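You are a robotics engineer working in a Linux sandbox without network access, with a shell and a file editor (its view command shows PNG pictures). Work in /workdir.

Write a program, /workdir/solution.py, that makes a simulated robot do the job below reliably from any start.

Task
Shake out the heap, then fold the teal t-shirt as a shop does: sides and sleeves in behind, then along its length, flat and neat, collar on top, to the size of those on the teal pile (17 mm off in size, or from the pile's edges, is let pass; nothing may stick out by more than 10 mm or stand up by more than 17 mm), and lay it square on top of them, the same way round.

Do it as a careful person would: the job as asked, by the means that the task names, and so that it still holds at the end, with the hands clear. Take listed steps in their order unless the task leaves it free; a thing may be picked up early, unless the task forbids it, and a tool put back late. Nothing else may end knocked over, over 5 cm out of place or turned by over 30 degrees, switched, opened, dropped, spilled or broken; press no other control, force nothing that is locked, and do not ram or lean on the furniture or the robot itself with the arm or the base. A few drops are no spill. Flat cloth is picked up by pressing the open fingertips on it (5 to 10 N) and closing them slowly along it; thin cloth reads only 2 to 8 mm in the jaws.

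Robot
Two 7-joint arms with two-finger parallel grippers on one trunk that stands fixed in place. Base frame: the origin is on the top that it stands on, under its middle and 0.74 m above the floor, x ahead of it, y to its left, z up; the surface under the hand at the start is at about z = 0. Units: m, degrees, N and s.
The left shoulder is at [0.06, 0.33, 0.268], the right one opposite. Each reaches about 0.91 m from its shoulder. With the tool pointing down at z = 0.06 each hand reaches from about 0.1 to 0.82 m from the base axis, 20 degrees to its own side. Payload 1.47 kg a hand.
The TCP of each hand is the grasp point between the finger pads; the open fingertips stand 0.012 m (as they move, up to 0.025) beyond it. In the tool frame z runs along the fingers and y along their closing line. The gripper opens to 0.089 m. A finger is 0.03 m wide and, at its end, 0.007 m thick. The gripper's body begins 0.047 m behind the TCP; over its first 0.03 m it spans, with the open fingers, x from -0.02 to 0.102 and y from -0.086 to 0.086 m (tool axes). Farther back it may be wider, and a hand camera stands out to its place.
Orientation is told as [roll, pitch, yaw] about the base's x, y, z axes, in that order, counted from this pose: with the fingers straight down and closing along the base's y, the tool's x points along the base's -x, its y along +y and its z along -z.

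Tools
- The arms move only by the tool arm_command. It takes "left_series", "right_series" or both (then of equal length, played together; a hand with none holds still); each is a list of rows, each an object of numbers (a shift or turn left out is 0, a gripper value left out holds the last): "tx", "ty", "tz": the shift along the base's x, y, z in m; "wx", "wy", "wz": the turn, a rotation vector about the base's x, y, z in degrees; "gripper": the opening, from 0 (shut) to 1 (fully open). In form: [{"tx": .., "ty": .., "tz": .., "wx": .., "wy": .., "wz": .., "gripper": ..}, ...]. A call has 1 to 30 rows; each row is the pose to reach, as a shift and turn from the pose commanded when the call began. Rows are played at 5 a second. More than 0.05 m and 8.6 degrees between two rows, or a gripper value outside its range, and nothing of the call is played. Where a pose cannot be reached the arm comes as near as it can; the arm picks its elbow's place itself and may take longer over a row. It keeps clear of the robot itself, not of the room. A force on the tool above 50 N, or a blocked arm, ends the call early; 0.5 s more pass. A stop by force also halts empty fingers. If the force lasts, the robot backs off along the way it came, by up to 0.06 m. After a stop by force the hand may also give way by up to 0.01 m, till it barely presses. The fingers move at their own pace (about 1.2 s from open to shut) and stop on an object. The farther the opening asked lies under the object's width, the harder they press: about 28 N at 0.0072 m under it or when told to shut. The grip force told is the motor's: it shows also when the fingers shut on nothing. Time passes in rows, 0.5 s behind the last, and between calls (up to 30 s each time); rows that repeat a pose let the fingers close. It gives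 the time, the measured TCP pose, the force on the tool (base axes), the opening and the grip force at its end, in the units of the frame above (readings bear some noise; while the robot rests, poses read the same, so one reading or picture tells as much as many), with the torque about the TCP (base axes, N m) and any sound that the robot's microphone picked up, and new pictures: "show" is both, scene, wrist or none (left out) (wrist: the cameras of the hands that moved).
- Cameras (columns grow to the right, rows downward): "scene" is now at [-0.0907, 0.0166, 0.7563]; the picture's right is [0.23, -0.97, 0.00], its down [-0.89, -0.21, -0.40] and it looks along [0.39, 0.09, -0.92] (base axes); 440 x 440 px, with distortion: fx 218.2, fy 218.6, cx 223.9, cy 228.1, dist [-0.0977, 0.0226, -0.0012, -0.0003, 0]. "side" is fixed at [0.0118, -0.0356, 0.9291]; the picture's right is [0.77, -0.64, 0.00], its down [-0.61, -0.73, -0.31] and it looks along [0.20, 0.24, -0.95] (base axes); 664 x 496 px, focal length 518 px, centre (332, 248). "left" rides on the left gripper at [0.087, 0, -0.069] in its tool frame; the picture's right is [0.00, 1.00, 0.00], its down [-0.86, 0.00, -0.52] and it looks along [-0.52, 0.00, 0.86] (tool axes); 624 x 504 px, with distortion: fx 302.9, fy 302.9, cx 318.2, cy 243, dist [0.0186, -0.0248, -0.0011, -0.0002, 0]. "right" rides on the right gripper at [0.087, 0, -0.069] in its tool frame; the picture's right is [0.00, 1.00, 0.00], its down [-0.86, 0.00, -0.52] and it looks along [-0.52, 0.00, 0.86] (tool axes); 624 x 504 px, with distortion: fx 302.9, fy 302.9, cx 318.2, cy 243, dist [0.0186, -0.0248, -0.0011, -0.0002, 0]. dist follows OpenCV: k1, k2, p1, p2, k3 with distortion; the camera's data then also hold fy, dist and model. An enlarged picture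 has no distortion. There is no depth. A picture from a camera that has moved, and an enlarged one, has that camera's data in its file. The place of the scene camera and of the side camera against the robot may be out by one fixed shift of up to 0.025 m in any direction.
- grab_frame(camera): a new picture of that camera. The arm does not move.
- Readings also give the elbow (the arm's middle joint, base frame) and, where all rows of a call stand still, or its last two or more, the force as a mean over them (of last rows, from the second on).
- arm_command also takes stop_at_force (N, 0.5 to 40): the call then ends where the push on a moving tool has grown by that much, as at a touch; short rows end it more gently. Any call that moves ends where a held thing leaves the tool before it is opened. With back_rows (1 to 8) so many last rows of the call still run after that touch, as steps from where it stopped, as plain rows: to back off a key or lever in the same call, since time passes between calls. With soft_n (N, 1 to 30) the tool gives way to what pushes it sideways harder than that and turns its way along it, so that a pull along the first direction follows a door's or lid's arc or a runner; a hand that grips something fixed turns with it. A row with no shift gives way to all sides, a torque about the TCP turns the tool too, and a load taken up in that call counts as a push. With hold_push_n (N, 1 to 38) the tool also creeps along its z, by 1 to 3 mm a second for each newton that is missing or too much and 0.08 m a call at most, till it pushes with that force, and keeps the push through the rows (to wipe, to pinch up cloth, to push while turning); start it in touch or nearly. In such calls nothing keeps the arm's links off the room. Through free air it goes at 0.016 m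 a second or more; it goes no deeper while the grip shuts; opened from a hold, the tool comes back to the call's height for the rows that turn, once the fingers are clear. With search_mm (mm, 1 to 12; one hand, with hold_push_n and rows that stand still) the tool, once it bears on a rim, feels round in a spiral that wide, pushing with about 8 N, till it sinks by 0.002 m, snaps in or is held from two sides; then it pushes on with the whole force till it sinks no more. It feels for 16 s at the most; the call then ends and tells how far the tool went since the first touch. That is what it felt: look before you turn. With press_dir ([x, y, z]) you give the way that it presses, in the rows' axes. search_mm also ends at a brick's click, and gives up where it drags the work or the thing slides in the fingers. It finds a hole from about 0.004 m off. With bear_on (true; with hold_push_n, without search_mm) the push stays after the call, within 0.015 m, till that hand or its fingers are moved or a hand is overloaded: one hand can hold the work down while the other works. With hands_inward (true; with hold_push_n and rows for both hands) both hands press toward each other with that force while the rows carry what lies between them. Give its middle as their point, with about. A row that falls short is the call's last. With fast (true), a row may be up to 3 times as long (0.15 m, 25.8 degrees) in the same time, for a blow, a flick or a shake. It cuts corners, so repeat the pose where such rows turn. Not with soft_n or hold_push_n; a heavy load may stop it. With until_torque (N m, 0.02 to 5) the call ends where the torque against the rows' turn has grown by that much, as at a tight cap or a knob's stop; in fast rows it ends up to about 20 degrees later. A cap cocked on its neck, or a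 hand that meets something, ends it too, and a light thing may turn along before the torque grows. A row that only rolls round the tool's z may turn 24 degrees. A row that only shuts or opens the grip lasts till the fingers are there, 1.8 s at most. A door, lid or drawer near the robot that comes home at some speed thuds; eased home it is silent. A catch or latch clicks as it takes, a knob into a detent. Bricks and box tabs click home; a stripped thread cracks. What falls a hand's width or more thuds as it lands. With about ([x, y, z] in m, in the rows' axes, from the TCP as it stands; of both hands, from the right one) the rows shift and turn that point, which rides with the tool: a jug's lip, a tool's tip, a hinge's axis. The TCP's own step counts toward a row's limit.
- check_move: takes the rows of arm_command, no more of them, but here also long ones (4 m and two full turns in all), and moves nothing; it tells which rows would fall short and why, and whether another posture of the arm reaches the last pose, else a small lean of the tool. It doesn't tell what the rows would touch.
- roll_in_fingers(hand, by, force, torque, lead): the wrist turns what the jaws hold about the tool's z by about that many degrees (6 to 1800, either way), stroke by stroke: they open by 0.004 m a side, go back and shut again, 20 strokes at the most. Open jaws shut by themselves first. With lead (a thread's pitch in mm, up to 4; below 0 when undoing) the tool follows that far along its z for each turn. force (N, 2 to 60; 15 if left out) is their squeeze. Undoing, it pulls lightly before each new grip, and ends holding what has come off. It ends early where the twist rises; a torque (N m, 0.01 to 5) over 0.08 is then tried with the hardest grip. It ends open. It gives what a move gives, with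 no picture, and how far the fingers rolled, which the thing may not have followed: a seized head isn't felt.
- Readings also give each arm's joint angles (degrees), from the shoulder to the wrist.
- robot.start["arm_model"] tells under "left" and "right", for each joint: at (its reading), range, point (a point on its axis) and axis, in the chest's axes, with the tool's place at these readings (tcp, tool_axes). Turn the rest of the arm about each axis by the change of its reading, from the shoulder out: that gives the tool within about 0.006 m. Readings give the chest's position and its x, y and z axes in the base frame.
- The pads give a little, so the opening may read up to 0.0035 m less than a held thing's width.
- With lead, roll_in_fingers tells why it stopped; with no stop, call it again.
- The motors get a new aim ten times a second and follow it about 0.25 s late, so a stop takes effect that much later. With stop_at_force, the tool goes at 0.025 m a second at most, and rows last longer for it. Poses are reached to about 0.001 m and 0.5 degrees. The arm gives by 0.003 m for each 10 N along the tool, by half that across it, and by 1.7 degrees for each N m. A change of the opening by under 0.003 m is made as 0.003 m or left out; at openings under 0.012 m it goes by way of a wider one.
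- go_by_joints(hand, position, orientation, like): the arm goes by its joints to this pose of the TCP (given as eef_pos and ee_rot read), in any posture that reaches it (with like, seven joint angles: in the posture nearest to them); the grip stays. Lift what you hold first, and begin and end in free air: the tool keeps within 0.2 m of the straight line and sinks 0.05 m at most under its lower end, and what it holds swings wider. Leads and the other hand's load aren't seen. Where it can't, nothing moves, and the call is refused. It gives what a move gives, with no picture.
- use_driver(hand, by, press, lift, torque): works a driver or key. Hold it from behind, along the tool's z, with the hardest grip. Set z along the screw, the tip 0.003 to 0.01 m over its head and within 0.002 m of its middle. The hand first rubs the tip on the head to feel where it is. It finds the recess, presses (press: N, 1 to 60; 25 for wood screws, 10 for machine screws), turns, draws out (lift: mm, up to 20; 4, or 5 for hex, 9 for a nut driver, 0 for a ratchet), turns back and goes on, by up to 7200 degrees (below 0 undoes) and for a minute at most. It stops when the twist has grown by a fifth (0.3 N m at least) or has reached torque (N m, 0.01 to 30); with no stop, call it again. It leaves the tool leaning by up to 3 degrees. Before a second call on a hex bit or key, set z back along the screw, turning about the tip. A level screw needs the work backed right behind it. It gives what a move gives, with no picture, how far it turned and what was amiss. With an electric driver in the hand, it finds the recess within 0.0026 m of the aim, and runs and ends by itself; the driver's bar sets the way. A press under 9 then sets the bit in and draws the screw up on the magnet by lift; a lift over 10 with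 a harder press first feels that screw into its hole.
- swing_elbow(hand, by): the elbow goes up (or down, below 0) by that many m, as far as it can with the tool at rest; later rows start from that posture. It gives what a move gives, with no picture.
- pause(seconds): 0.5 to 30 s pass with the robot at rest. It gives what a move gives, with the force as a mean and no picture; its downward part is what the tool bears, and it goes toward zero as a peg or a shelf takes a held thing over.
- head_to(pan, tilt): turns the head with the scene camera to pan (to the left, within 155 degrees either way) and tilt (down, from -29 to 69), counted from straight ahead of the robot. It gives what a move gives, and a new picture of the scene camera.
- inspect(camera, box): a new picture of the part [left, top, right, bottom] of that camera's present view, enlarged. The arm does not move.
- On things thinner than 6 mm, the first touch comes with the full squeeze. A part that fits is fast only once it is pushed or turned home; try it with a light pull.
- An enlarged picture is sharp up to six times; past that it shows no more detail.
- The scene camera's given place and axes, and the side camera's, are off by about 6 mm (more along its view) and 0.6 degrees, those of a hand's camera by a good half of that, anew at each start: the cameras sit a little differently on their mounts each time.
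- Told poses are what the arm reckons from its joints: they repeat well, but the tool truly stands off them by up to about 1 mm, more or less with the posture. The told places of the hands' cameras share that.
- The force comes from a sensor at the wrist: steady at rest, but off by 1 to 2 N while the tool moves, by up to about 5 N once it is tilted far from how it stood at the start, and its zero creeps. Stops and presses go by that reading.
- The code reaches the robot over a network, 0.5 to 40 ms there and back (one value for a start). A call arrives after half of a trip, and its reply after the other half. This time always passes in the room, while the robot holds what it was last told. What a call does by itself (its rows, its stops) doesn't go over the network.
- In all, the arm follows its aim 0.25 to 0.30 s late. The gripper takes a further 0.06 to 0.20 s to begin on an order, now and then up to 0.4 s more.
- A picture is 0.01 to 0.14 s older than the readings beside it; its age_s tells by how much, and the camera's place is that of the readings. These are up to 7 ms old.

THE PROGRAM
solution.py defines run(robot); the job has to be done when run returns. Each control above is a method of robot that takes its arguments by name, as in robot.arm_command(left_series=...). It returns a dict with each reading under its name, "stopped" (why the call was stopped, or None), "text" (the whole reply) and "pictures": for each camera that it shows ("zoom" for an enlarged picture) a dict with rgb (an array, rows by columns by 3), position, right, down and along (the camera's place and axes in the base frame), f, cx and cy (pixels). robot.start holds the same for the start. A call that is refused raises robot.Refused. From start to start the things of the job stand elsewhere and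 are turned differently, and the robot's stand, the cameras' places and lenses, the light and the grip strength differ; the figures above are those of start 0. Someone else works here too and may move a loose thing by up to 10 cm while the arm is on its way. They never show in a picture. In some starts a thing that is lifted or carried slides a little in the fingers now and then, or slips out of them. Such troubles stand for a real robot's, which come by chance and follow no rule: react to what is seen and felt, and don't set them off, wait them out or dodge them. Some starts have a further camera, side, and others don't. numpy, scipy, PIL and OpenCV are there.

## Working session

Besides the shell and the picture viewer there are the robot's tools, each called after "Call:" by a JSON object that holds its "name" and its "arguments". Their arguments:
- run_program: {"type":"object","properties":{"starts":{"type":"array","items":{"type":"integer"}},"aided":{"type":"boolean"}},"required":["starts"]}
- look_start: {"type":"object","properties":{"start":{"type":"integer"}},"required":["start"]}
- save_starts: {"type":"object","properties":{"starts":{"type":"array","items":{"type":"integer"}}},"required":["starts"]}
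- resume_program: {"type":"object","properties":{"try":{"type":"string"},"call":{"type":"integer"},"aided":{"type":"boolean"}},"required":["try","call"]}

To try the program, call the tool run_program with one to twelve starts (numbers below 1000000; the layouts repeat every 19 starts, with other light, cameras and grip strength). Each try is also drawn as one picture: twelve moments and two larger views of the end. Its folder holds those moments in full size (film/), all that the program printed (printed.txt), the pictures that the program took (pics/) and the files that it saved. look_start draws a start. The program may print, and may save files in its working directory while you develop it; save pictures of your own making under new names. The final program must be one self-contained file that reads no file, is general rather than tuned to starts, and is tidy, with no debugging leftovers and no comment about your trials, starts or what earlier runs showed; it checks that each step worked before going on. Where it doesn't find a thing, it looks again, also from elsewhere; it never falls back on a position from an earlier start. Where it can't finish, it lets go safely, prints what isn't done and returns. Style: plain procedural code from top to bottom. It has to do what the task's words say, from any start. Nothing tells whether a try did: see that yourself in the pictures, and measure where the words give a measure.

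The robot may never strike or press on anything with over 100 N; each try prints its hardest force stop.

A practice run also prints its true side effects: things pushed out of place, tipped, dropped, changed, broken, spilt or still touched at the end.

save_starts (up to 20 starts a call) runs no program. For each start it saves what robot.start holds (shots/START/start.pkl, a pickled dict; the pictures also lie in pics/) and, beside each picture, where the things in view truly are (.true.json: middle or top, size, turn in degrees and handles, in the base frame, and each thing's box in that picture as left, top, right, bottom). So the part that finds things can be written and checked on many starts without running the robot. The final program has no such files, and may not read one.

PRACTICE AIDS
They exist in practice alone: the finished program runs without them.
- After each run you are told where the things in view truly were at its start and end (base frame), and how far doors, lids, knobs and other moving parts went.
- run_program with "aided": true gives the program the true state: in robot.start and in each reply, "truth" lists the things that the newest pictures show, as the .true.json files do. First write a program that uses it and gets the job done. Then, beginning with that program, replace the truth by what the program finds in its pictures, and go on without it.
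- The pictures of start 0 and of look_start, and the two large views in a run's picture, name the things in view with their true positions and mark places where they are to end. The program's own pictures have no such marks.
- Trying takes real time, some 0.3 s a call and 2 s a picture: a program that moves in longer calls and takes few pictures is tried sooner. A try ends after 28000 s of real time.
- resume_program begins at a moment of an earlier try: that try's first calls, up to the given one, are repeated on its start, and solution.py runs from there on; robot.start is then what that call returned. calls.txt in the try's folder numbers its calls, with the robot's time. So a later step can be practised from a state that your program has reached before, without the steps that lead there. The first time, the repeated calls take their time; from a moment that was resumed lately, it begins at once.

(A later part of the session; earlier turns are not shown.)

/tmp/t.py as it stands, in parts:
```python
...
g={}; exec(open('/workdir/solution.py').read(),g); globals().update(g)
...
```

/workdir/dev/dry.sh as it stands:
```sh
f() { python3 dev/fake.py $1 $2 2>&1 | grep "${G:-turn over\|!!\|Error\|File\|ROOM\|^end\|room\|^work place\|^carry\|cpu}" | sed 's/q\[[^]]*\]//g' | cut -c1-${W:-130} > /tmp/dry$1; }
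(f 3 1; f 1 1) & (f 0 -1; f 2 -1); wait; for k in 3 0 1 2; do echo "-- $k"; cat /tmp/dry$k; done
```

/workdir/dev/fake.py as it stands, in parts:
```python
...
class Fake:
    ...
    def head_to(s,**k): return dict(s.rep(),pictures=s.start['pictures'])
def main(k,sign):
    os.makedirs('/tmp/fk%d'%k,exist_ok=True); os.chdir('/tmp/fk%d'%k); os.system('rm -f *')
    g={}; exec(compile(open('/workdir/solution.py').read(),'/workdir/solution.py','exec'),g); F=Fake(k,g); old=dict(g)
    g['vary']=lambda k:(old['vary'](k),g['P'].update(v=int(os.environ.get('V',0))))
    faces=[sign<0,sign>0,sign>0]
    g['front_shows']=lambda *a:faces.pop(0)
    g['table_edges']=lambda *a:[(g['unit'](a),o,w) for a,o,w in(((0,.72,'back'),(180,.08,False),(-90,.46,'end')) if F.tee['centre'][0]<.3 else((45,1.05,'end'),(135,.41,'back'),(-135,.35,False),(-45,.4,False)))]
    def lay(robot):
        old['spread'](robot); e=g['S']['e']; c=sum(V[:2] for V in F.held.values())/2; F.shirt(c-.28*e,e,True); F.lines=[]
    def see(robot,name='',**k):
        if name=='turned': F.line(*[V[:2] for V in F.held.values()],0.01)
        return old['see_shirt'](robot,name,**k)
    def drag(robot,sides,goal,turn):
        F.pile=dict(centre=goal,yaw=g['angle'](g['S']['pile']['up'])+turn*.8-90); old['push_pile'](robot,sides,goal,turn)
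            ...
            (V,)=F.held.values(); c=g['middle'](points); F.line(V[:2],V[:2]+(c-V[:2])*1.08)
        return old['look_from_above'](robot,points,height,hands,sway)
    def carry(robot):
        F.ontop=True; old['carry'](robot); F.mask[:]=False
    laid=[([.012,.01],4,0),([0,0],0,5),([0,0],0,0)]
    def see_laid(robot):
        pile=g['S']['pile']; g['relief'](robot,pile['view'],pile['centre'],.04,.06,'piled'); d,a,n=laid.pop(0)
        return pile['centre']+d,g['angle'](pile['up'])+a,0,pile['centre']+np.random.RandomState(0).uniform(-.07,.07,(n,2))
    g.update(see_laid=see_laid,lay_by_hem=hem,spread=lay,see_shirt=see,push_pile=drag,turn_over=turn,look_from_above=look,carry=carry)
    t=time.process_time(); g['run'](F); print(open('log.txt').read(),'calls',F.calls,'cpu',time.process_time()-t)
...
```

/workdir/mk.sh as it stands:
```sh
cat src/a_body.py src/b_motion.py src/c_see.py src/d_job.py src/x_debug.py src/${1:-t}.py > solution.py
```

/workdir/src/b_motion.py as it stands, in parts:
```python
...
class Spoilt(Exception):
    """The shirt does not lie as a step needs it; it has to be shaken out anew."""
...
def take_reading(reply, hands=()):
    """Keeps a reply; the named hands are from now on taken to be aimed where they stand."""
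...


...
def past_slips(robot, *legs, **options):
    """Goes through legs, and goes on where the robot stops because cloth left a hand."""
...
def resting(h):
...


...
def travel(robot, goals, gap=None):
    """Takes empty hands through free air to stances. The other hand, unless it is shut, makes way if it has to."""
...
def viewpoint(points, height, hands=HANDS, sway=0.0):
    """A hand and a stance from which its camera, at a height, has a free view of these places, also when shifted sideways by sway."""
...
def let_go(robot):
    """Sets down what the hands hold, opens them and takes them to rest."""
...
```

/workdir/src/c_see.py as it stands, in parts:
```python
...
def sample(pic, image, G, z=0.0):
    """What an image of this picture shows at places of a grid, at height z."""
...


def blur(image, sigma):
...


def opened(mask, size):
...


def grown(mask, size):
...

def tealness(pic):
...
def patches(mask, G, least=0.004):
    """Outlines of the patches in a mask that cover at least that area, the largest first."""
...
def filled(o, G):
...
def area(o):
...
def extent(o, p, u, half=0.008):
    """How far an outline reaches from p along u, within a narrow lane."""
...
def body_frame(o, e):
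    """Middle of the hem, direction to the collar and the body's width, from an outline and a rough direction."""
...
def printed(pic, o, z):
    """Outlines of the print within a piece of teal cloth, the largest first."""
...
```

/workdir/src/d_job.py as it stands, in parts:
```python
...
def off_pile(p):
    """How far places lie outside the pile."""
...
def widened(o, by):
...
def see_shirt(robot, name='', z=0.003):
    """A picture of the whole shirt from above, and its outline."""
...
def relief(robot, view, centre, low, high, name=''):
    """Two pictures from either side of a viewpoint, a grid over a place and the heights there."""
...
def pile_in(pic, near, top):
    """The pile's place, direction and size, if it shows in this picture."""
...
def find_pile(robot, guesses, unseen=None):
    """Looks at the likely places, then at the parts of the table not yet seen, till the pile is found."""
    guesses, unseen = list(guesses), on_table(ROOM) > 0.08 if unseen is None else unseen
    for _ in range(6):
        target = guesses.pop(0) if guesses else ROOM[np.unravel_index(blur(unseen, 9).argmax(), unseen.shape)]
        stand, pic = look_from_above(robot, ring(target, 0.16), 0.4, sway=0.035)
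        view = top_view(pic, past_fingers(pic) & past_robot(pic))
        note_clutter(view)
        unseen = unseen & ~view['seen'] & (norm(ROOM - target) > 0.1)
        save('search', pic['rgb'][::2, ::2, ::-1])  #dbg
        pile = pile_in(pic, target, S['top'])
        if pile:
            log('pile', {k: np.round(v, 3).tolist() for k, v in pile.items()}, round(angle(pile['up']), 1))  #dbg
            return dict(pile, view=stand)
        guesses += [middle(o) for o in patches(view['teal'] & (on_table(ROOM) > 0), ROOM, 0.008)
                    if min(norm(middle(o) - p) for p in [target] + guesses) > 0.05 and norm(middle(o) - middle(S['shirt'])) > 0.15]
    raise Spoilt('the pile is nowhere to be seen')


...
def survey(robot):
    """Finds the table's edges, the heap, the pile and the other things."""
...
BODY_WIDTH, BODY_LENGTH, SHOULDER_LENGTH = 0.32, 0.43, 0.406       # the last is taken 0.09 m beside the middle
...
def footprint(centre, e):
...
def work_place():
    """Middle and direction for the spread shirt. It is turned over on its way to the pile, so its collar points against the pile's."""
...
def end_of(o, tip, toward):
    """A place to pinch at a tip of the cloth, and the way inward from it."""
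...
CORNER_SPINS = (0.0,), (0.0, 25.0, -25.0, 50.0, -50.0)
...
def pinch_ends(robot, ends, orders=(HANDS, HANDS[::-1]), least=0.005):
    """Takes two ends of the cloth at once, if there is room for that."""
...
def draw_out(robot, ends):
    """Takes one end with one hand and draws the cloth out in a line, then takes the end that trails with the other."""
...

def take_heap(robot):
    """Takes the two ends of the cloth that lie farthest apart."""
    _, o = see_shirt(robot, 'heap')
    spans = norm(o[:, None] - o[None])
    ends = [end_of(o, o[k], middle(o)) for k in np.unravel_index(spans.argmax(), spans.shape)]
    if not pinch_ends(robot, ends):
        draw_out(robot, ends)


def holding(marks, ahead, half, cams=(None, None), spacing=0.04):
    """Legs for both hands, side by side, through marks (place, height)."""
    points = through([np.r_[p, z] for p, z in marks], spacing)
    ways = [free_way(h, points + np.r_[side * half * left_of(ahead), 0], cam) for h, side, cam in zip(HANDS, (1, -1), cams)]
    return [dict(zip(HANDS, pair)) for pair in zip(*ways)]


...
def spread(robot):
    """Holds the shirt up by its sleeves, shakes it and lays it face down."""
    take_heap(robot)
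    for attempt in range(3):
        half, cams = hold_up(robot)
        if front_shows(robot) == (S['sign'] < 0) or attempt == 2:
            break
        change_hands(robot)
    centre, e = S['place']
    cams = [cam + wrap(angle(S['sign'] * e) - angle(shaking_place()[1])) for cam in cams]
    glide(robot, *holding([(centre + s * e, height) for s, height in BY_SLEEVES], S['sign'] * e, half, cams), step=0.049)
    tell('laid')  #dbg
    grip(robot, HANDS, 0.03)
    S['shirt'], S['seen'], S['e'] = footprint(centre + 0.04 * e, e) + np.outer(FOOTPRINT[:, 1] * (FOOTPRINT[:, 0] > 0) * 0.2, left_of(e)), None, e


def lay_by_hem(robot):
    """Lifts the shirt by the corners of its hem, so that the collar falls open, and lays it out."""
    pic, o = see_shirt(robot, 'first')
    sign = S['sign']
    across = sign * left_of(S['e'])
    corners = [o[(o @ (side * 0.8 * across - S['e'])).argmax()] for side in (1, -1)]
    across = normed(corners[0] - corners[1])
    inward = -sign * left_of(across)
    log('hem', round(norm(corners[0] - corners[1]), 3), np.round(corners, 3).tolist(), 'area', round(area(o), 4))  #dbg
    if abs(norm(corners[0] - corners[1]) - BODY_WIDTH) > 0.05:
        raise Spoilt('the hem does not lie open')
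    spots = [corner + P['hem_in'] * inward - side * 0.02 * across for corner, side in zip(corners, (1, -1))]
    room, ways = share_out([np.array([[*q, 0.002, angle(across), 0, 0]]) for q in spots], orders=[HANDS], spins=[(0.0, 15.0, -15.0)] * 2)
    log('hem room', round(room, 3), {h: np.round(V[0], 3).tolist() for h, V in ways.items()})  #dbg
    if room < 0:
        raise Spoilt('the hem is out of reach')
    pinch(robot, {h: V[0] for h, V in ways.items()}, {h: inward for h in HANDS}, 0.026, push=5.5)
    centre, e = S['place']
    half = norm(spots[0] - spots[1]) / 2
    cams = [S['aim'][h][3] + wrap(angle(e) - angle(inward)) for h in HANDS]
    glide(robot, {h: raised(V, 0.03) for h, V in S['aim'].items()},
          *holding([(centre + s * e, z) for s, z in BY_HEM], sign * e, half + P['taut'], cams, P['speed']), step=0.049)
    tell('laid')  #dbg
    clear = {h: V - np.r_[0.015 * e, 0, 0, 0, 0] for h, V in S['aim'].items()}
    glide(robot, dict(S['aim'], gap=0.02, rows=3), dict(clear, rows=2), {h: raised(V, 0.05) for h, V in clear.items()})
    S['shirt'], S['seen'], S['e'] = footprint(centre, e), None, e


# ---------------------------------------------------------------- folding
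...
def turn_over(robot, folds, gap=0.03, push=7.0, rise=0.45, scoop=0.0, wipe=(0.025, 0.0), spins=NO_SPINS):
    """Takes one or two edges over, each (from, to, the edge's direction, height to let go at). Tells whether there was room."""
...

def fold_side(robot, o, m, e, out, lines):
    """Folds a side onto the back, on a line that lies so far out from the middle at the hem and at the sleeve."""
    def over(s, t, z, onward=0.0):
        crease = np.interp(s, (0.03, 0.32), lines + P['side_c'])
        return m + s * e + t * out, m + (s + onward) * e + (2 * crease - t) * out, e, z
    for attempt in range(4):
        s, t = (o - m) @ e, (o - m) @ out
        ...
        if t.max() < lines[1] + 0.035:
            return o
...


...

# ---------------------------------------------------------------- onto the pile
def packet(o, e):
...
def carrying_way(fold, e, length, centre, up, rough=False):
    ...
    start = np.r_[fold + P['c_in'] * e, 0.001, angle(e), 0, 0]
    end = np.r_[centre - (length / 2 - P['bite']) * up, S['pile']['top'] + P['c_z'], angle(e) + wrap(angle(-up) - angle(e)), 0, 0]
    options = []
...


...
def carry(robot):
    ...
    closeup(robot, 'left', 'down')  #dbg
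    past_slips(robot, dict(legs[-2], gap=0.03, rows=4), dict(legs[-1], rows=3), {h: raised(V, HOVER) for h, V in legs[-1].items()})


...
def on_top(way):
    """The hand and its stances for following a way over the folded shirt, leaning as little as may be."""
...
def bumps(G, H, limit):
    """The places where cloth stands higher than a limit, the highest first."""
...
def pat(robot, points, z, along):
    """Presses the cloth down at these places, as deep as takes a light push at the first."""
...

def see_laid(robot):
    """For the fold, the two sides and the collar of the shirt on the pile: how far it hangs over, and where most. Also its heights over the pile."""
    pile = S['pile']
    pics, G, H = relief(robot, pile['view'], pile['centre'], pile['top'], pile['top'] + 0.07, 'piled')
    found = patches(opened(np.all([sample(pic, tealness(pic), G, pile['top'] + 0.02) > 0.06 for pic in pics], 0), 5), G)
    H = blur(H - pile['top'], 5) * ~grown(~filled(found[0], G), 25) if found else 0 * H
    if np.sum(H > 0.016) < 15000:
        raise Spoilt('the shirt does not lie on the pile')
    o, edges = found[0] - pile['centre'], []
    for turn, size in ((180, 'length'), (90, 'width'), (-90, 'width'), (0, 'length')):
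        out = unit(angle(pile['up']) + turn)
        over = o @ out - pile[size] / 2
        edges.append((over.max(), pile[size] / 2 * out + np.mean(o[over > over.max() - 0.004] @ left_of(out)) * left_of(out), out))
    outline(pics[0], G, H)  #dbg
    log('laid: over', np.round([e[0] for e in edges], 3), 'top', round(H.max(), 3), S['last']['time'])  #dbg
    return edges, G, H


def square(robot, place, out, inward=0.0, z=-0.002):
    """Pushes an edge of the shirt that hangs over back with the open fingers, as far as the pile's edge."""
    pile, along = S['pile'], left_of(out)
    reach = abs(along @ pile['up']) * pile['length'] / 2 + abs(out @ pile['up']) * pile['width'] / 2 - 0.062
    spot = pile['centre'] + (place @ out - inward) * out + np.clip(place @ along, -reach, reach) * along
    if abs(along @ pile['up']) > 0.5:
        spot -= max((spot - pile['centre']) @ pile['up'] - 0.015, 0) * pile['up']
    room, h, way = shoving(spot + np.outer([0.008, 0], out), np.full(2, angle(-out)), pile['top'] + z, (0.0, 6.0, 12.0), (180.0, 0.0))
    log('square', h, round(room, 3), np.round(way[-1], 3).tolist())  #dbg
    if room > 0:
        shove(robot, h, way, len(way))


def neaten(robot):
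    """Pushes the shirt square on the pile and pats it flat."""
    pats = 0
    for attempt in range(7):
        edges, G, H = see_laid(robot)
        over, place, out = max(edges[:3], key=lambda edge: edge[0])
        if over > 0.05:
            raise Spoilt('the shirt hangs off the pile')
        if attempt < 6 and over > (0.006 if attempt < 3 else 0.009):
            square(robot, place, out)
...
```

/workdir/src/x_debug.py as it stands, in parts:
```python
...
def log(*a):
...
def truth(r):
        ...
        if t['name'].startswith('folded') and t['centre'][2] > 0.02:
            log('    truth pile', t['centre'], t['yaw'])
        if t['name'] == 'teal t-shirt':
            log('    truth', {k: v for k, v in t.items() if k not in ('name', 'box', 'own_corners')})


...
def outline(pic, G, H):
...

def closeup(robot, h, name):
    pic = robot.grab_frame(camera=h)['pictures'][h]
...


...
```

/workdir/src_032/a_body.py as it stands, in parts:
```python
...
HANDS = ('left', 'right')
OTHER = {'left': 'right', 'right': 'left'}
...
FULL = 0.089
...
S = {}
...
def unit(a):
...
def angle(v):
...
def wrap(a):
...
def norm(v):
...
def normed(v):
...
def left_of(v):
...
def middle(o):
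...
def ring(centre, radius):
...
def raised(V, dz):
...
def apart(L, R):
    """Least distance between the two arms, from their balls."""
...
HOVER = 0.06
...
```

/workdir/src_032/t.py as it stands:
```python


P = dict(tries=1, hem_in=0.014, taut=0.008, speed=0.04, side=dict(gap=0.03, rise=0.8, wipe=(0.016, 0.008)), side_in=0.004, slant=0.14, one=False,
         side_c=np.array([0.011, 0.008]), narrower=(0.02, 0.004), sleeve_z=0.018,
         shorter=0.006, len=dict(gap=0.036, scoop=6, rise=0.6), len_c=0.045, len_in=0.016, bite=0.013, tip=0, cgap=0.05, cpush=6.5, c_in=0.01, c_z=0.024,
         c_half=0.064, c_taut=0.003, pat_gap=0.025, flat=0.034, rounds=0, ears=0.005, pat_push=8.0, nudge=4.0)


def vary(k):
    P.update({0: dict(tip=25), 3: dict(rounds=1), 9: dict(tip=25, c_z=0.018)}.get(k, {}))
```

View /tmp/a.png

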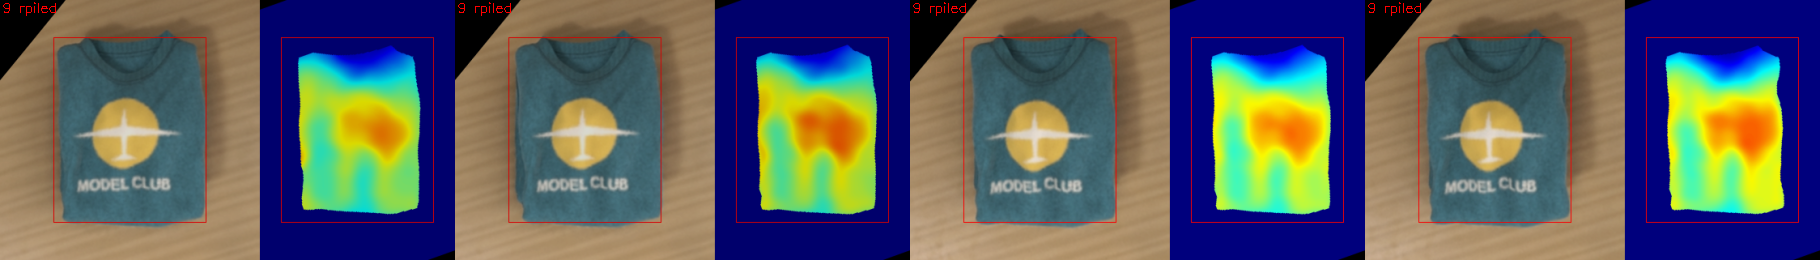

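```bash
cd /workdir
python3 - <<'E'
def sub(f,a,b,n=1):
    s=open(f).read(); assert s.count(a)>=1,(f,a); assert n!=1 or s.count(a)==1,(f,a,s.count(a)); open(f,'w').write(s.replace(a,b))
def between(f,a,b,new):
    s=open(f).read(); i=s.index(a); j=s.index(b,i) if b else len(s); open(f,'w').write(s[:i]+new+s[j:])
J='src/d_job.py'
between(J,'def take_heap(','def holding(','''def take_heap(robot):
    """Takes two ends of the cloth: those that lie farthest in the likely directions, else those farthest apart."""
    _, o = see_shirt(robot, 'heap')
    free = o[off_pile(o) > 0.04]
    if not len(free):
        raise Spoilt('the shirt lies too near to the pile')
    tips = [free[(free @ u).argmax()] for u in S['likely']] or [free[norm(free[:, None] - free).max(1).argmax()]]
    tips = (tips + [free[norm(free - tips[0]).argmax()]])[:2]
    ends = [end_of(o, tip, middle(o)) for tip in tips]
    S['likely'] = []
    if not pinch_ends(robot, ends):
        draw_out(robot, ends)


''')
sub(J,"""* 0.2, left_of(e)), None, e
""","""* 0.2, left_of(e)), None, e
    S['likely'] = [-e]
""")
sub(J,"""    S['shirt'], S['seen'], S['e'] = footprint(centre, e), None, e
""","""    S['shirt'], S['seen'], S['e'] = footprint(centre, e), None, e
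    S['likely'] = [0.3 * e + left_of(e), 0.3 * e - left_of(e)]
""")
between(J,'def fold_side(','# ---------------------------------------------------------------- onto the pile','''def check_open(robot):
    """Makes sure that the shirt lies open and face down, and notes its middle line."""
    pic, o = see_shirt(robot, 'open')
    m, e, width = body_frame(o, S['e'])
    d = left_of(e)
    lengths = [extent(o, m + side * 0.09 * d, e) for side in (1, -1)]
    sleeves = [o[((o - m) @ (side * d + 0.1 * e)).argmax()] for side in (1, -1)]  #dbg
    log('open', round(angle(e)), np.round(m, 3), 'width', round(width, 3), 'lengths', np.round(lengths, 3), round(((o - m) @ e).max(), 3), 'sleeves', np.round((sleeves - m) @ d, 3), 'area', round(area(o), 4))  #dbg
    if abs(width - BODY_WIDTH) > 0.025 or min(lengths) < SHOULDER_LENGTH - 0.05:
        raise Spoilt('the shirt does not lie open')
    if sum(map(area, printed(pic, o, 0.003))) > 0.002:
        raise Spoilt('the shirt lies face up')
    neck = np.mean([o[np.argmax(o @ e - (side * (o - m) @ d < 0))] for side in (1, -1)], 0)
    log('neck', np.round((neck - m) @ d, 3))  #dbg
    S['hem'], S['e'] = m, normed(0.3 * e + 0.7 * normed(neck - m))


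def fold_side(robot, out, lines):
    """Folds a side onto the back, on a line that lies so far out from the middle at the hem and at the sleeve."""
    m, e = S['hem'], S['e']
    def over(s, t, z, onward=0.0):
        crease = np.interp(s, (0.03, 0.32), lines + P['side_c'])
        return m + s * e + t * out, m + (s + onward) * e + (2 * crease - t) * out, e, z
    for attempt in range(4):
        _, o = see_shirt(robot, 'side', z=0.006)
        s, t = (o - m) @ e, (o - m) @ out
        log('side', np.round(lines, 3), np.round([extent(o, m + k * e, out) - np.interp(k, (0.03, 0.32), lines) for k in (0.02, 0.07, 0.13, 0.2, 0.26, 0.32, 0.36)], 3),  #dbg
            'other', np.round([extent(o, m + k * e, -out) for k in (0.02, 0.2, 0.32)], 3))  #dbg
        if t.max() < lines[1] + 0.035:
            return
        whole = min(extent(o, m + k * e, out, 0.015) for k in (0.03, 0.3)) > lines.max() + 0.035
        near = norm(o - o[np.argmax(t - 0.3 * np.abs(s - 0.32) * whole)]) < 0.02
        sleeve = s[near].mean(), t[near].mean() - P['side_in']
        if whole:
            corner = 0.02 - extent(o, m + (t[s < 0.05].max() - 0.025) * out, -e)
            both = [over(*sleeve, P['sleeve_z']), over(corner, extent(o, m + corner * e, out) - 0.006, 0.008)]
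        if not (whole and turn_over(robot, both, spins=CORNER_SPINS, **P['side'])):
            if not turn_over(robot, [over(*sleeve, 0.012, P['slant'] * 2 * (sleeve[1] - lines[1]) * whole)], **P['side']):
                raise Spoilt('a side is out of reach')
    raise Spoilt('a side stays out')


def fold_first_side(robot):
    fold_side(robot, left_of(S['e']), (S['pile']['width'] - np.array(P['narrower'])) / 2)
    S['likely'] = []


def fold_second_side(robot):
    """Folds the other side, at the pile's width from where the first fold has come to lie."""
    _, o = see_shirt(robot, 'side', z=0.006)
    m, e = S['hem'], S['e']
    widths = S['pile']['width'] - np.array(P['narrower'])
    folded = np.array([np.mean([extent(o, m + s * e, left_of(e)) for s in places]) for places in ((0.02, 0.04), (0.26, 0.3, 0.34))])
    fold_side(robot, -left_of(e), widths - np.clip(folded, widths / 2 - 0.015, widths / 2 + 0.015))


def fold_length(robot):
    """Folds the hem over toward the collar."""
    _, o = see_shirt(robot, 'strip', z=0.006)
    e = min(unit(angle(S['e']) + np.arange(-15.0, 15.1, 0.25)), key=lambda u: np.ptp(o @ left_of(u)))
    d, c = left_of(e), middle(o)
    back, top = extent(o, c, -e, 0.07), ((o - c) @ e).max()
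    if abs(top + back - S['pile']['length']) < 0.04:
        return
    places = c + np.outer([0.02 - back, -0.08, 0.0, top - 0.14, top - 0.1, top - 0.06], e)
    sides = np.array([[extent(o, p, side * d) for side in (1, -1)] for p in places])
    widths, hem = sides.sum(1), places[0] + sides[0] @ [0.5, -0.5] * d
    log('strip widths', np.round(widths, 3), 'middles', np.round(sides @ [0.5, -0.5], 3), 'length', round(top + back, 3), 'all', round(np.ptp(o @ d), 3), round(wrap(angle(e) - angle(S['e'])), 1))  #dbg
    if np.abs(widths - S['pile']['width']).max() > 0.05 or top + back < BODY_LENGTH - 0.06:
        raise Spoilt('the sides are not folded in evenly')
    line = ((o - hem) @ e).max() - S['pile']['length'] + P['shorter']
    def over(t):
        s = 0.004 - extent(o, hem + t * d, -e, 0.015)
        return hem + s * e + t * d, hem + (2 * line - s - P['len_c']) * e + t * d, d, 0.016
    if not turn_over(robot, [over(side * max(widths[0] / 2 - P['len_in'], 0.066)) for side in (1, -1)], **P['len']):
        raise Spoilt('the hem is out of reach')
    S['shirt'], S['e'] = widened(o[(o - hem) @ e > line], 0.02), e
    if P['rounds'] >= 0:  #dbg
        centre = middle(S['shirt'])  #dbg
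        pics, G, H = relief(robot, viewpoint(ring(centre, 0.16), 0.35, sway=0.035), centre, 0.0, 0.07, 'packet')  #dbg


''')
sub(J,"centre - (length / 2 - P['bite']) * up, S['pile']['top'] + P['c_z']","centre - (S['pile']['length'] / 2 - P['bite']) * up, S['pile']['top'] + P['c_z']")
sub(J,"""    past_slips(robot, dict(legs[-2], gap=0.03, rows=4), dict(legs[-1], rows=3), {h: raised(V, HOVER) for h, V in legs[-1].items()})
""","""    S['piled'] = True
    past_slips(robot, dict(legs[-2], gap=0.03, rows=4), dict(legs[-1], rows=3), {h: raised(V, HOVER) for h, V in legs[-1].items()})
""")
between(J,'def see_laid(',None,'''def see_laid(robot):
    """The outline of the shirt on the pile, how far each of its points lies beyond the pile's four edges, and its heights over the pile."""
    pile = S['pile']
    pics, G, H = relief(robot, pile['view'], pile['centre'], pile['top'], pile['top'] + 0.07, 'piled')
    found = patches(opened(np.all([sample(pic, tealness(pic), G, pile['top'] + 0.02) > 0.06 for pic in pics], 0), 5), G)
    H = blur(H - pile['top'], 5) * ~grown(~filled(found[0], G), 25) if found else 0 * H
    outline(pics[0], G, H)  #dbg
    if np.sum(H > 0.016) < 15000:
        raise Spoilt('the shirt does not lie on the pile')
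    over = (found[0] - pile['centre']) @ unit(angle(pile['up']) + EDGES).T - np.array([pile[key] for key in ('length', 'width', 'width', 'length')]) / 2
    log('laid: over', np.round(over.max(0), 3), 'top', round(H.max(), 3), S['last']['time'])  #dbg
    measure(robot)  #dbg
    return found[0], over, G, H


def tuck(robot, o, over):
    """Pushes the cloth in where it hangs over. It springs back, so the shut fingers go well past the pile's edge."""
    worst, outs = over[:, :3].max(1), unit(angle(S['pile']['up']) + EDGES[over[:, :3].argmax(1)])
    for _ in range(3):
        k = worst.argmax()
        if worst[k] < 0.005:
            break
        spot = o[k] + ((o[norm(o - o[k]) < 0.035].mean(0) - o[k]) @ left_of(outs[k])) * left_of(outs[k])
        h, way = on_top(np.array([[*(spot + far * outs[k]), S['pile']['top'] + 0.011, angle(outs[k]) + 90, 0, 0] for far in (0.03, -min(2.2 * worst[k], 0.04))]))
        log('tuck', h, round(worst[k], 3), np.round(way[1], 3).tolist())  #dbg
        travel(robot, {h: raised(way[0], 0.07), OTHER[h]: resting(OTHER[h])}, 0.006)
        past_slips(robot, {h: way[0]}, {h: way[1], 'step': 0.012}, {h: way[1], 'rows': 2}, {h: way[0], 'step': 0.025}, {h: raised(way[0], 0.07)})
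        worst[norm(o - o[k]) < 0.06] = 0


def neaten(robot):
    """Pats the shirt flat on the pile and pushes in what hangs over."""
    pats = tucks = 0
    while True:
        o, over, G, H = see_laid(robot)
        if over.max() > 0.05:
            raise Spoilt('the shirt hangs off the pile')
        if tucks < 3 and over[:, :3].max() > (0.009 if tucks else 0.007):
            tuck(robot, o, over)
            tucks += 1
        elif pats < 3 and H.max() > (0.041 if pats else 0.038):
            pat(robot, bumps(G, H, 0.036), S['pile']['top'] + 0.02, angle(S['pile']['up']))
            pats += 1
        else:
            break


def work(robot):
    S.update(aim={}, model=robot.start['arm_model'], chest=robot.start['chest position'], edges=[], seen=None, drift=dict.fromkeys(HANDS, 0.0),
             fit=dict.fromkeys(HANDS, 0.0), mount={}, likely=[], piled=False)
    take_reading(robot.start, HANDS)
    survey(robot)
    S['place'] = work_place()
    steps = [spread, lay_by_hem, check_open, fold_first_side, fold_second_side, fold_length, fetch_pile, carry, neaten, put_back]
    k = failures = 0
    while k < len(steps) and failures < P['tries']:
        try:
            log('==', steps[k].__name__, S['last']['time'])  #dbg
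            steps[k](robot)
            k += 1
        except (Halt, Spoilt) as why:
            log('!!', type(why).__name__, str(why)[:80])  #dbg
            failures += 1
            S['seen'] = None
            if isinstance(why, Spoilt):
                k = 0
                if S['piled'] or 'home' in S: break  #dbg
            else:
                let_go(robot)
                if steps[k] is carry:
                    k += 1 if S['piled'] else -1
    travel(robot, {h: resting(h) for h in HANDS}, FULL)
    measure(robot, True)  #dbg
''')
sub(J,"def see_laid(","EDGES = np.array([180, 90, -90, 0])       # from the collar's direction: the fold, the two sides and the collar\n\n\ndef see_laid(")
sub(J,"pile = pile_in(pic, target, S['top'])","pile = pile_in(pic, target, S['top'] + 0.03 * S['piled'])")
between('src/x_debug.py','def closeup(','def closeup(','''def measure(robot, final=False):
    """Logs the true place of the shirt against the true pile."""
    if 'truth' not in robot.start or not S['piled']:
        return
    T = S.setdefault('T', {})
    if final:
        truth(robot.head_to(pan=float(angle(S['pile']['centre'] - S['head'][:2])), tilt=60.0))
    if 'pile' in T and 'tee' in T:
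        c, a = np.array(T['pile']['centre'][:2]), T['pile']['yaw'] + 90.0
        F = np.c_[unit(a), unit(a + 90)]
        log('TRUE', 'final' * final, 'mid', np.round(1000 * (np.array(T['tee']['centre'][:2]) - c) @ F), np.round(1000 * (np.array(T['tee']['corners'])[:, :2] - c) @ F).astype(int).tolist(),
            'top', T['tee']['top_z'], 'pile seen off', np.round(1000 * (S['pile']['centre'] - c) @ F), round(wrap(angle(S['pile']['up']) - a), 1))


''')
sub('src/x_debug.py',"""            log('    truth pile', t['centre'], t['yaw'])
""","""            log('    truth pile', t['centre'], t['yaw'])
            S.setdefault('T', {})['pile'] = t
""")
sub('src/x_debug.py',"""        if t['name'] == 'teal t-shirt':
""","""        if t['name'] == 'teal t-shirt':
            S.setdefault('T', {})['tee'] = t
""")
open('src/t.py','w').write('''

P = dict(tries=4, hem_in=0.014, taut=0.008, speed=0.04, side=dict(gap=0.03, rise=0.8, wipe=(0.016, 0.008)), side_in=0.004, slant=0.14,
         side_c=np.array([0.011, 0.008]), narrower=(0.017, 0.002), sleeve_z=0.018,
         shorter=0.014, len=dict(gap=0.036, scoop=6, rise=0.6, wipe=(0.018, 0.002)), len_c=0.045, len_in=0.016, bite=0.028, tip=25, cgap=0.05, cpush=6.5, c_in=0.01, c_z=0.027,
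         c_half=0.066, c_taut=0.003, pat_gap=0.025, rounds=-1, pat_push=8.0)


def vary(k):
    pass
''')
s=open('dev/fake.py').read()
a=s.index("    laid=["); b=s.index("    g.update(see_laid")
s=s[:a]+'''    laid=[(.012,.03),(0,.045),(0,.03)]
    def see_laid(robot):
        pile=g['S']['pile']; _,G,H=g['relief'](robot,pile['view'],pile['centre'],.04,.06,'piled'); d,top=laid.pop(0)
        rim=g['through'](np.array([(1,1),(1,-1),(-1,-1),(-1,1),(1,1)])*[.1145+d,.0945+d],.002); o=pile['centre']+rim[:,:1]*pile['up']+rim[:,1:]*g['left_of'](pile['up'])
        return o,(o-pile['centre'])@g['unit'](g['angle'](pile['up'])+g['EDGES']).T-[.1145,.0945,.0945,.1145],G,(top+.001*np.random.rand(*H.shape))*(g['off_pile'](G)<-.015)
'''+s[b:]
s=s.replace("old['carry'](robot); F.mask[:]=False","old['carry'](robot); F.mask[:]=False; g['S']['top']-=.03")
s=s.replace("g['front_shows']=","g['note_mount']=lambda h,pic:g['S']['mount'].update({h:np.zeros(3)})\n    g['front_shows']=")
open('dev/fake.py','w').write(s)
E
sh mk.sh; (python3 dev/fake.py 9 -1 | cut -c1-170 | tail -62) ; (python3 dev/fake.py 8 1 | cut -c1-170 | tail -25)
```

```text
   press {'l': (7.2, 0.001), 'r': (7.2, 0.001)}
pinched t 83.5 | l [0.289, -0.197, 0.025] F7.200000000000036 gap 0.0035 q[52, 36, 15, 102, -13, 42, 75] | r [0.601, -0.154, 0.028] F7.1999999999999735 gap 0.0035 q[11, 30
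over t 86.4 | l [0.287, -0.001, 0.042] F0.0 gap 0.0035 q[38, 8, 16, 143, -4, 29, 59] | r [0.6, -0.03, 0.035] F0.0 gap 0.0035 q[23, 37, 7, 100, -16, 34, 41]
side [0.081 0.088] [0.014 0.012 0.01  0.01  0.008 0.006 0.006] other [0.159 0.163 0.207]
== fold_second_side 91.2
side [0.067 0.082] [0.092 0.09  0.09  0.087 0.12  0.124 0.082] other [0.095 0.095 0.094]
turn over: room 0.024 {'right': ([0.288, 0.198, 0.001, 0.466, 0.0, 0.0], [0.29, -0.038, 0.026, 0.466, 0.0, 0.0]), 'left': ([0.587, 0.153, 0.001, 0.466, 0.0, 0.0], [0.589,
   press {'r': (7.2, 0.001), 'l': (7.2, 0.001)}
pinched t 96.1 | r [0.288, 0.198, 0.026] F7.199999999999862 gap 0.0035 q[43, 39, 26, 101, -23, 44, 81] | l [0.587, 0.153, 0.025] F7.2000000000000615 gap 0.0035 q[25, 32, 
over t 99.2 | r [0.29, -0.022, 0.043] F0.0 gap 0.0035 q[20, 6, 31, 146, -6, 28, 57] | l [0.589, 0.003, 0.032] F0.0 gap 0.0035 q[35, 42, -4, 88, 4, 48, 29]
side [0.067 0.082] [0.023 0.019 0.017 0.014 0.011 0.006 0.007] other [0.094 0.094 0.093]
== fold_length 104.4
strip widths [0.184 0.182 0.184 0.183 0.182 0.182] middles [0.001 0.001 0.001 0.001 0.001 0.001] length 0.428 all 0.185 0.0
turn over: room 0.006 {'right': ([0.604, -0.078, 0.001, -89.534, -6.0, -0.049], [0.217, -0.081, 0.018, -89.534, 0.0, 0.0]), 'left': ([0.604, 0.074, 0.001, 90.466, -6.0, -
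   press {'r': (7.2, 0.001), 'l': (7.2, 0.001)}
pinched t 109.9 | r [0.603, -0.078, 0.026] F7.199999999999899 gap 0.0035 q[14, 43, 11, 88, -6, 54, 117] | l [0.603, 0.074, 0.026] F7.200000000000042 gap 0.0035 q[31, 43, 
over t 114.6 | r [0.235, -0.081, 0.041] F0.0 gap 0.0035 q[25, -8, 31, 162, 10, 25, 136] | l [0.232, 0.071, 0.04] F0.0 gap 0.0035 q[53, -6, 2, 161, 0, 24, 146]
== fetch_pile 116.5
      elbow left 118.6 [0.091 0.113 0.133] [0.205 0.206 0.215]
      elbow left 121.6 [0.    0.013 0.026] [0.198 0.206 0.213]
packet 0.232 0.182 fill 0.955 180.0
      elbow left 125.4 [0.108 0.115] [0.174 0.167]
      elbow left 128.4 [0.    0.006] [0.113 0.111]
pile {'centre': [0.145, 0.538], 'up': [0.94, 0.341], 'length': 0.23, 'width': 0.177, 'top': 0.036} 20.0
push left 0.006 [0.445 0.338] -40 [0.022, 0.575, -0.009, 154.959, 9.06, -4.233] 129.1
      elbow left 142.2 [0.099 0.111 0.125] [0.12  0.119 0.121]
      elbow left 145.2 [0.    0.008 0.019] [0.186 0.187 0.183]
pile {'centre': [0.445, 0.338], 'up': [0.981, -0.192], 'length': 0.229, 'width': 0.184, 'top': 0.036} -11.1
relief pile median 0.036 p95 0.036 p99.5 0.036
gauged {'centre': [0.445, 0.338], 'up': [0.982, -0.19], 'length': 0.23, 'width': 0.184, 'top': 0.036} -10.9
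== carry 148.5
carry 0.007 {'left': ([0.405, 0.06, 0.001, 89.966, -0.006, -10.0], [0.353, 0.426, 0.067, 79.057, 22.647, -14.564]), 'right': ([0.405, -0.072, 0.001, 89.966, 0.021, 35.0],
   press {'l': (7.2, 0.001), 'r': (7.2, 0.001)}
pinched t 153.4 | l [0.405, 0.05, 0.028] F7.199999999999998 gap 0.005 q[14, 15, 21, 139, 7, 20, 118] | r [0.405, -0.073, 0.03] F7.1999999999999424 gap 0.005 q[59, 15, -31
      ROOM [ 0.054 -0.003  0.044] 156.90000000000003 ['work', 'carry', 'carry', 'past_slips', 'glide']
      elbow right 160.8 [0.103 0.114 0.127] [ 0.033  0.015 -0.008]
      elbow right 165.0 [0.017 0.038 0.058] [0.044 0.044 0.043]
down t 166.8 | l [0.367, 0.413, 0.09] F0.0 gap 0.005 q[-7, -22, -15, 168, 45, 23, 16] | r [0.341, 0.285, 0.092] F0.0 gap 0.005 q[92, 39, -33, 107, -48, -1, 42]
      elbow right 168.1 [0.079 0.079 0.08 ] [0.02  0.019 0.018]
      elbow right 172.3 [0.005 0.005 0.004] [0.043 0.043 0.043]
== neaten 173.8
      elbow left 177.1 [0.1   0.112 0.122] [0.142 0.142 0.142]
      elbow left 180.1 [0.001 0.01  0.021] [0.165 0.167 0.17 ]
relief piled median -0.004 p95 -0.004 p99.5 -0.004
tuck left 0.012 [0.349, 0.438, 0.047, -10.943, 0.0, 0.0]
tuck left 0.012 [0.333, 0.278, 0.047, -10.943, -4.909, 0.949]
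tuck left 0.012 [0.418, 0.424, 0.047, -10.943, 0.0, 0.0]
relief piled median -0.004 p95 -0.004 p99.5 -0.004
   press {'l': (0.0, 0.056)}
   press {'l': (0.0, 0.051)}
   press {'l': (0.0, 0.046)}
   press {'l': (0.0, 0.041)}
relief piled median -0.004 p95 -0.004 p99.5 -0.004
== put_back 228.0
astray 0.364 [ 0.301 -0.201] -31
push left 0.023 [0.145 0.538] 30 [0.531, 0.24, -0.009, -55.943, -5.6, 8.285] 228.0
      elbow left 238.9 [0.11  0.117 0.122] [0.146 0.142 0.14 ]
      elbow left 241.9 [0.001 0.002 0.003] [0.146 0.142 0.14 ]
pile {'centre': [0.143, 0.538], 'up': [0.97, 0.243], 'length': 0.229, 'width': 0.177, 'top': 0.036} 14.1
astray 0.009 [-0.002 -0.   ] -6
end t 246.5 | l [0.377, 0.513, 0.225] F0.0 gap 0.089 q[-42, -24, 11, 141, 5, 57, -4] | r [0.425, -0.349, 0.225] F0.0 gap 0.089 q[11, -24, -13, 141, -6, 57, 5]
 calls 115 cpu 14.064625392
pile {'centre': [0.257, -0.039], 'up': [-0.516, 0.856], 'length': 0.23, 'width': 0.184, 'top': 0.036} 121.1
relief pile median 0.036 p95 0.036 p99.5 0.036
gauged {'centre': [0.258, -0.038], 'up': [-0.516, 0.857], 'length': 0.231, 'width': 0.184, 'top': 0.036} 121.0
== carry 111.5
carry 0.023 {'left': ([0.47, 0.309, 0.001, 69.89, -13.753, -37.561], [0.372, -0.095, 0.067, 31.034, -47.163, 0.799]), 'right': ([0.424, 0.186, 0.001, 69.89, -1.719, -4.69
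   press {'l': (7.2, 0.001), 'r': (7.2, 0.001)}
pinched t 115.8 | l [0.471, 0.313, 0.029] F7.199999999999949 gap 0.005 q[-45, 30, 33, 123, 20, 55, 42] | r [0.422, 0.18, 0.026] F7.199999999999848 gap 0.005 q[45, 48, 13,
      elbow left 119.3 [0.083 0.097 0.111] [0.037 0.036 0.036]
      elbow left 123.5 [0.    0.004 0.009] [0.023 0.023 0.024]
down t 128.0 | l [0.368, -0.08, 0.092] F0.0 gap 0.005 q[26, 48, 19, 76, 15, 92, 71] | r [0.241, -0.155, 0.089] F0.0 gap 0.005 q[43, -24, -18, 166, 23, 46, -21]
== neaten 130.3
relief piled median -0.004 p95 -0.004 p99.5 -0.003
tuck left 0.012 [0.265, 0.104, 0.047, -58.966, 0.0, 0.0]
tuck left 0.012 [0.246, -0.175, 0.047, -58.966, 0.0, 0.0]
tuck left 0.012 [0.296, 0.053, 0.047, -58.966, 0.0, 0.0]
relief piled median -0.004 p95 -0.004 p99.5 -0.003
   press {'l': (0.0, 0.056)}
   press {'l': (0.0, 0.051)}
   press {'l': (0.0, 0.046)}
   press {'l': (0.0, 0.041)}
relief piled median -0.004 p95 -0.004 p99.5 -0.003
== put_back 187.0
astray 0.0 [0. 0.] 0
end t 190.5 | l [0.377, 0.513, 0.225] F0.0 gap 0.089 q[-45, -24, 13, 141, 6, 57, -5] | r [0.425, -0.349, 0.225] F0.0 gap 0.089 q[12, -24, -14, 141, -7, 57, 5]
 calls 82 cpu 10.240737336
```

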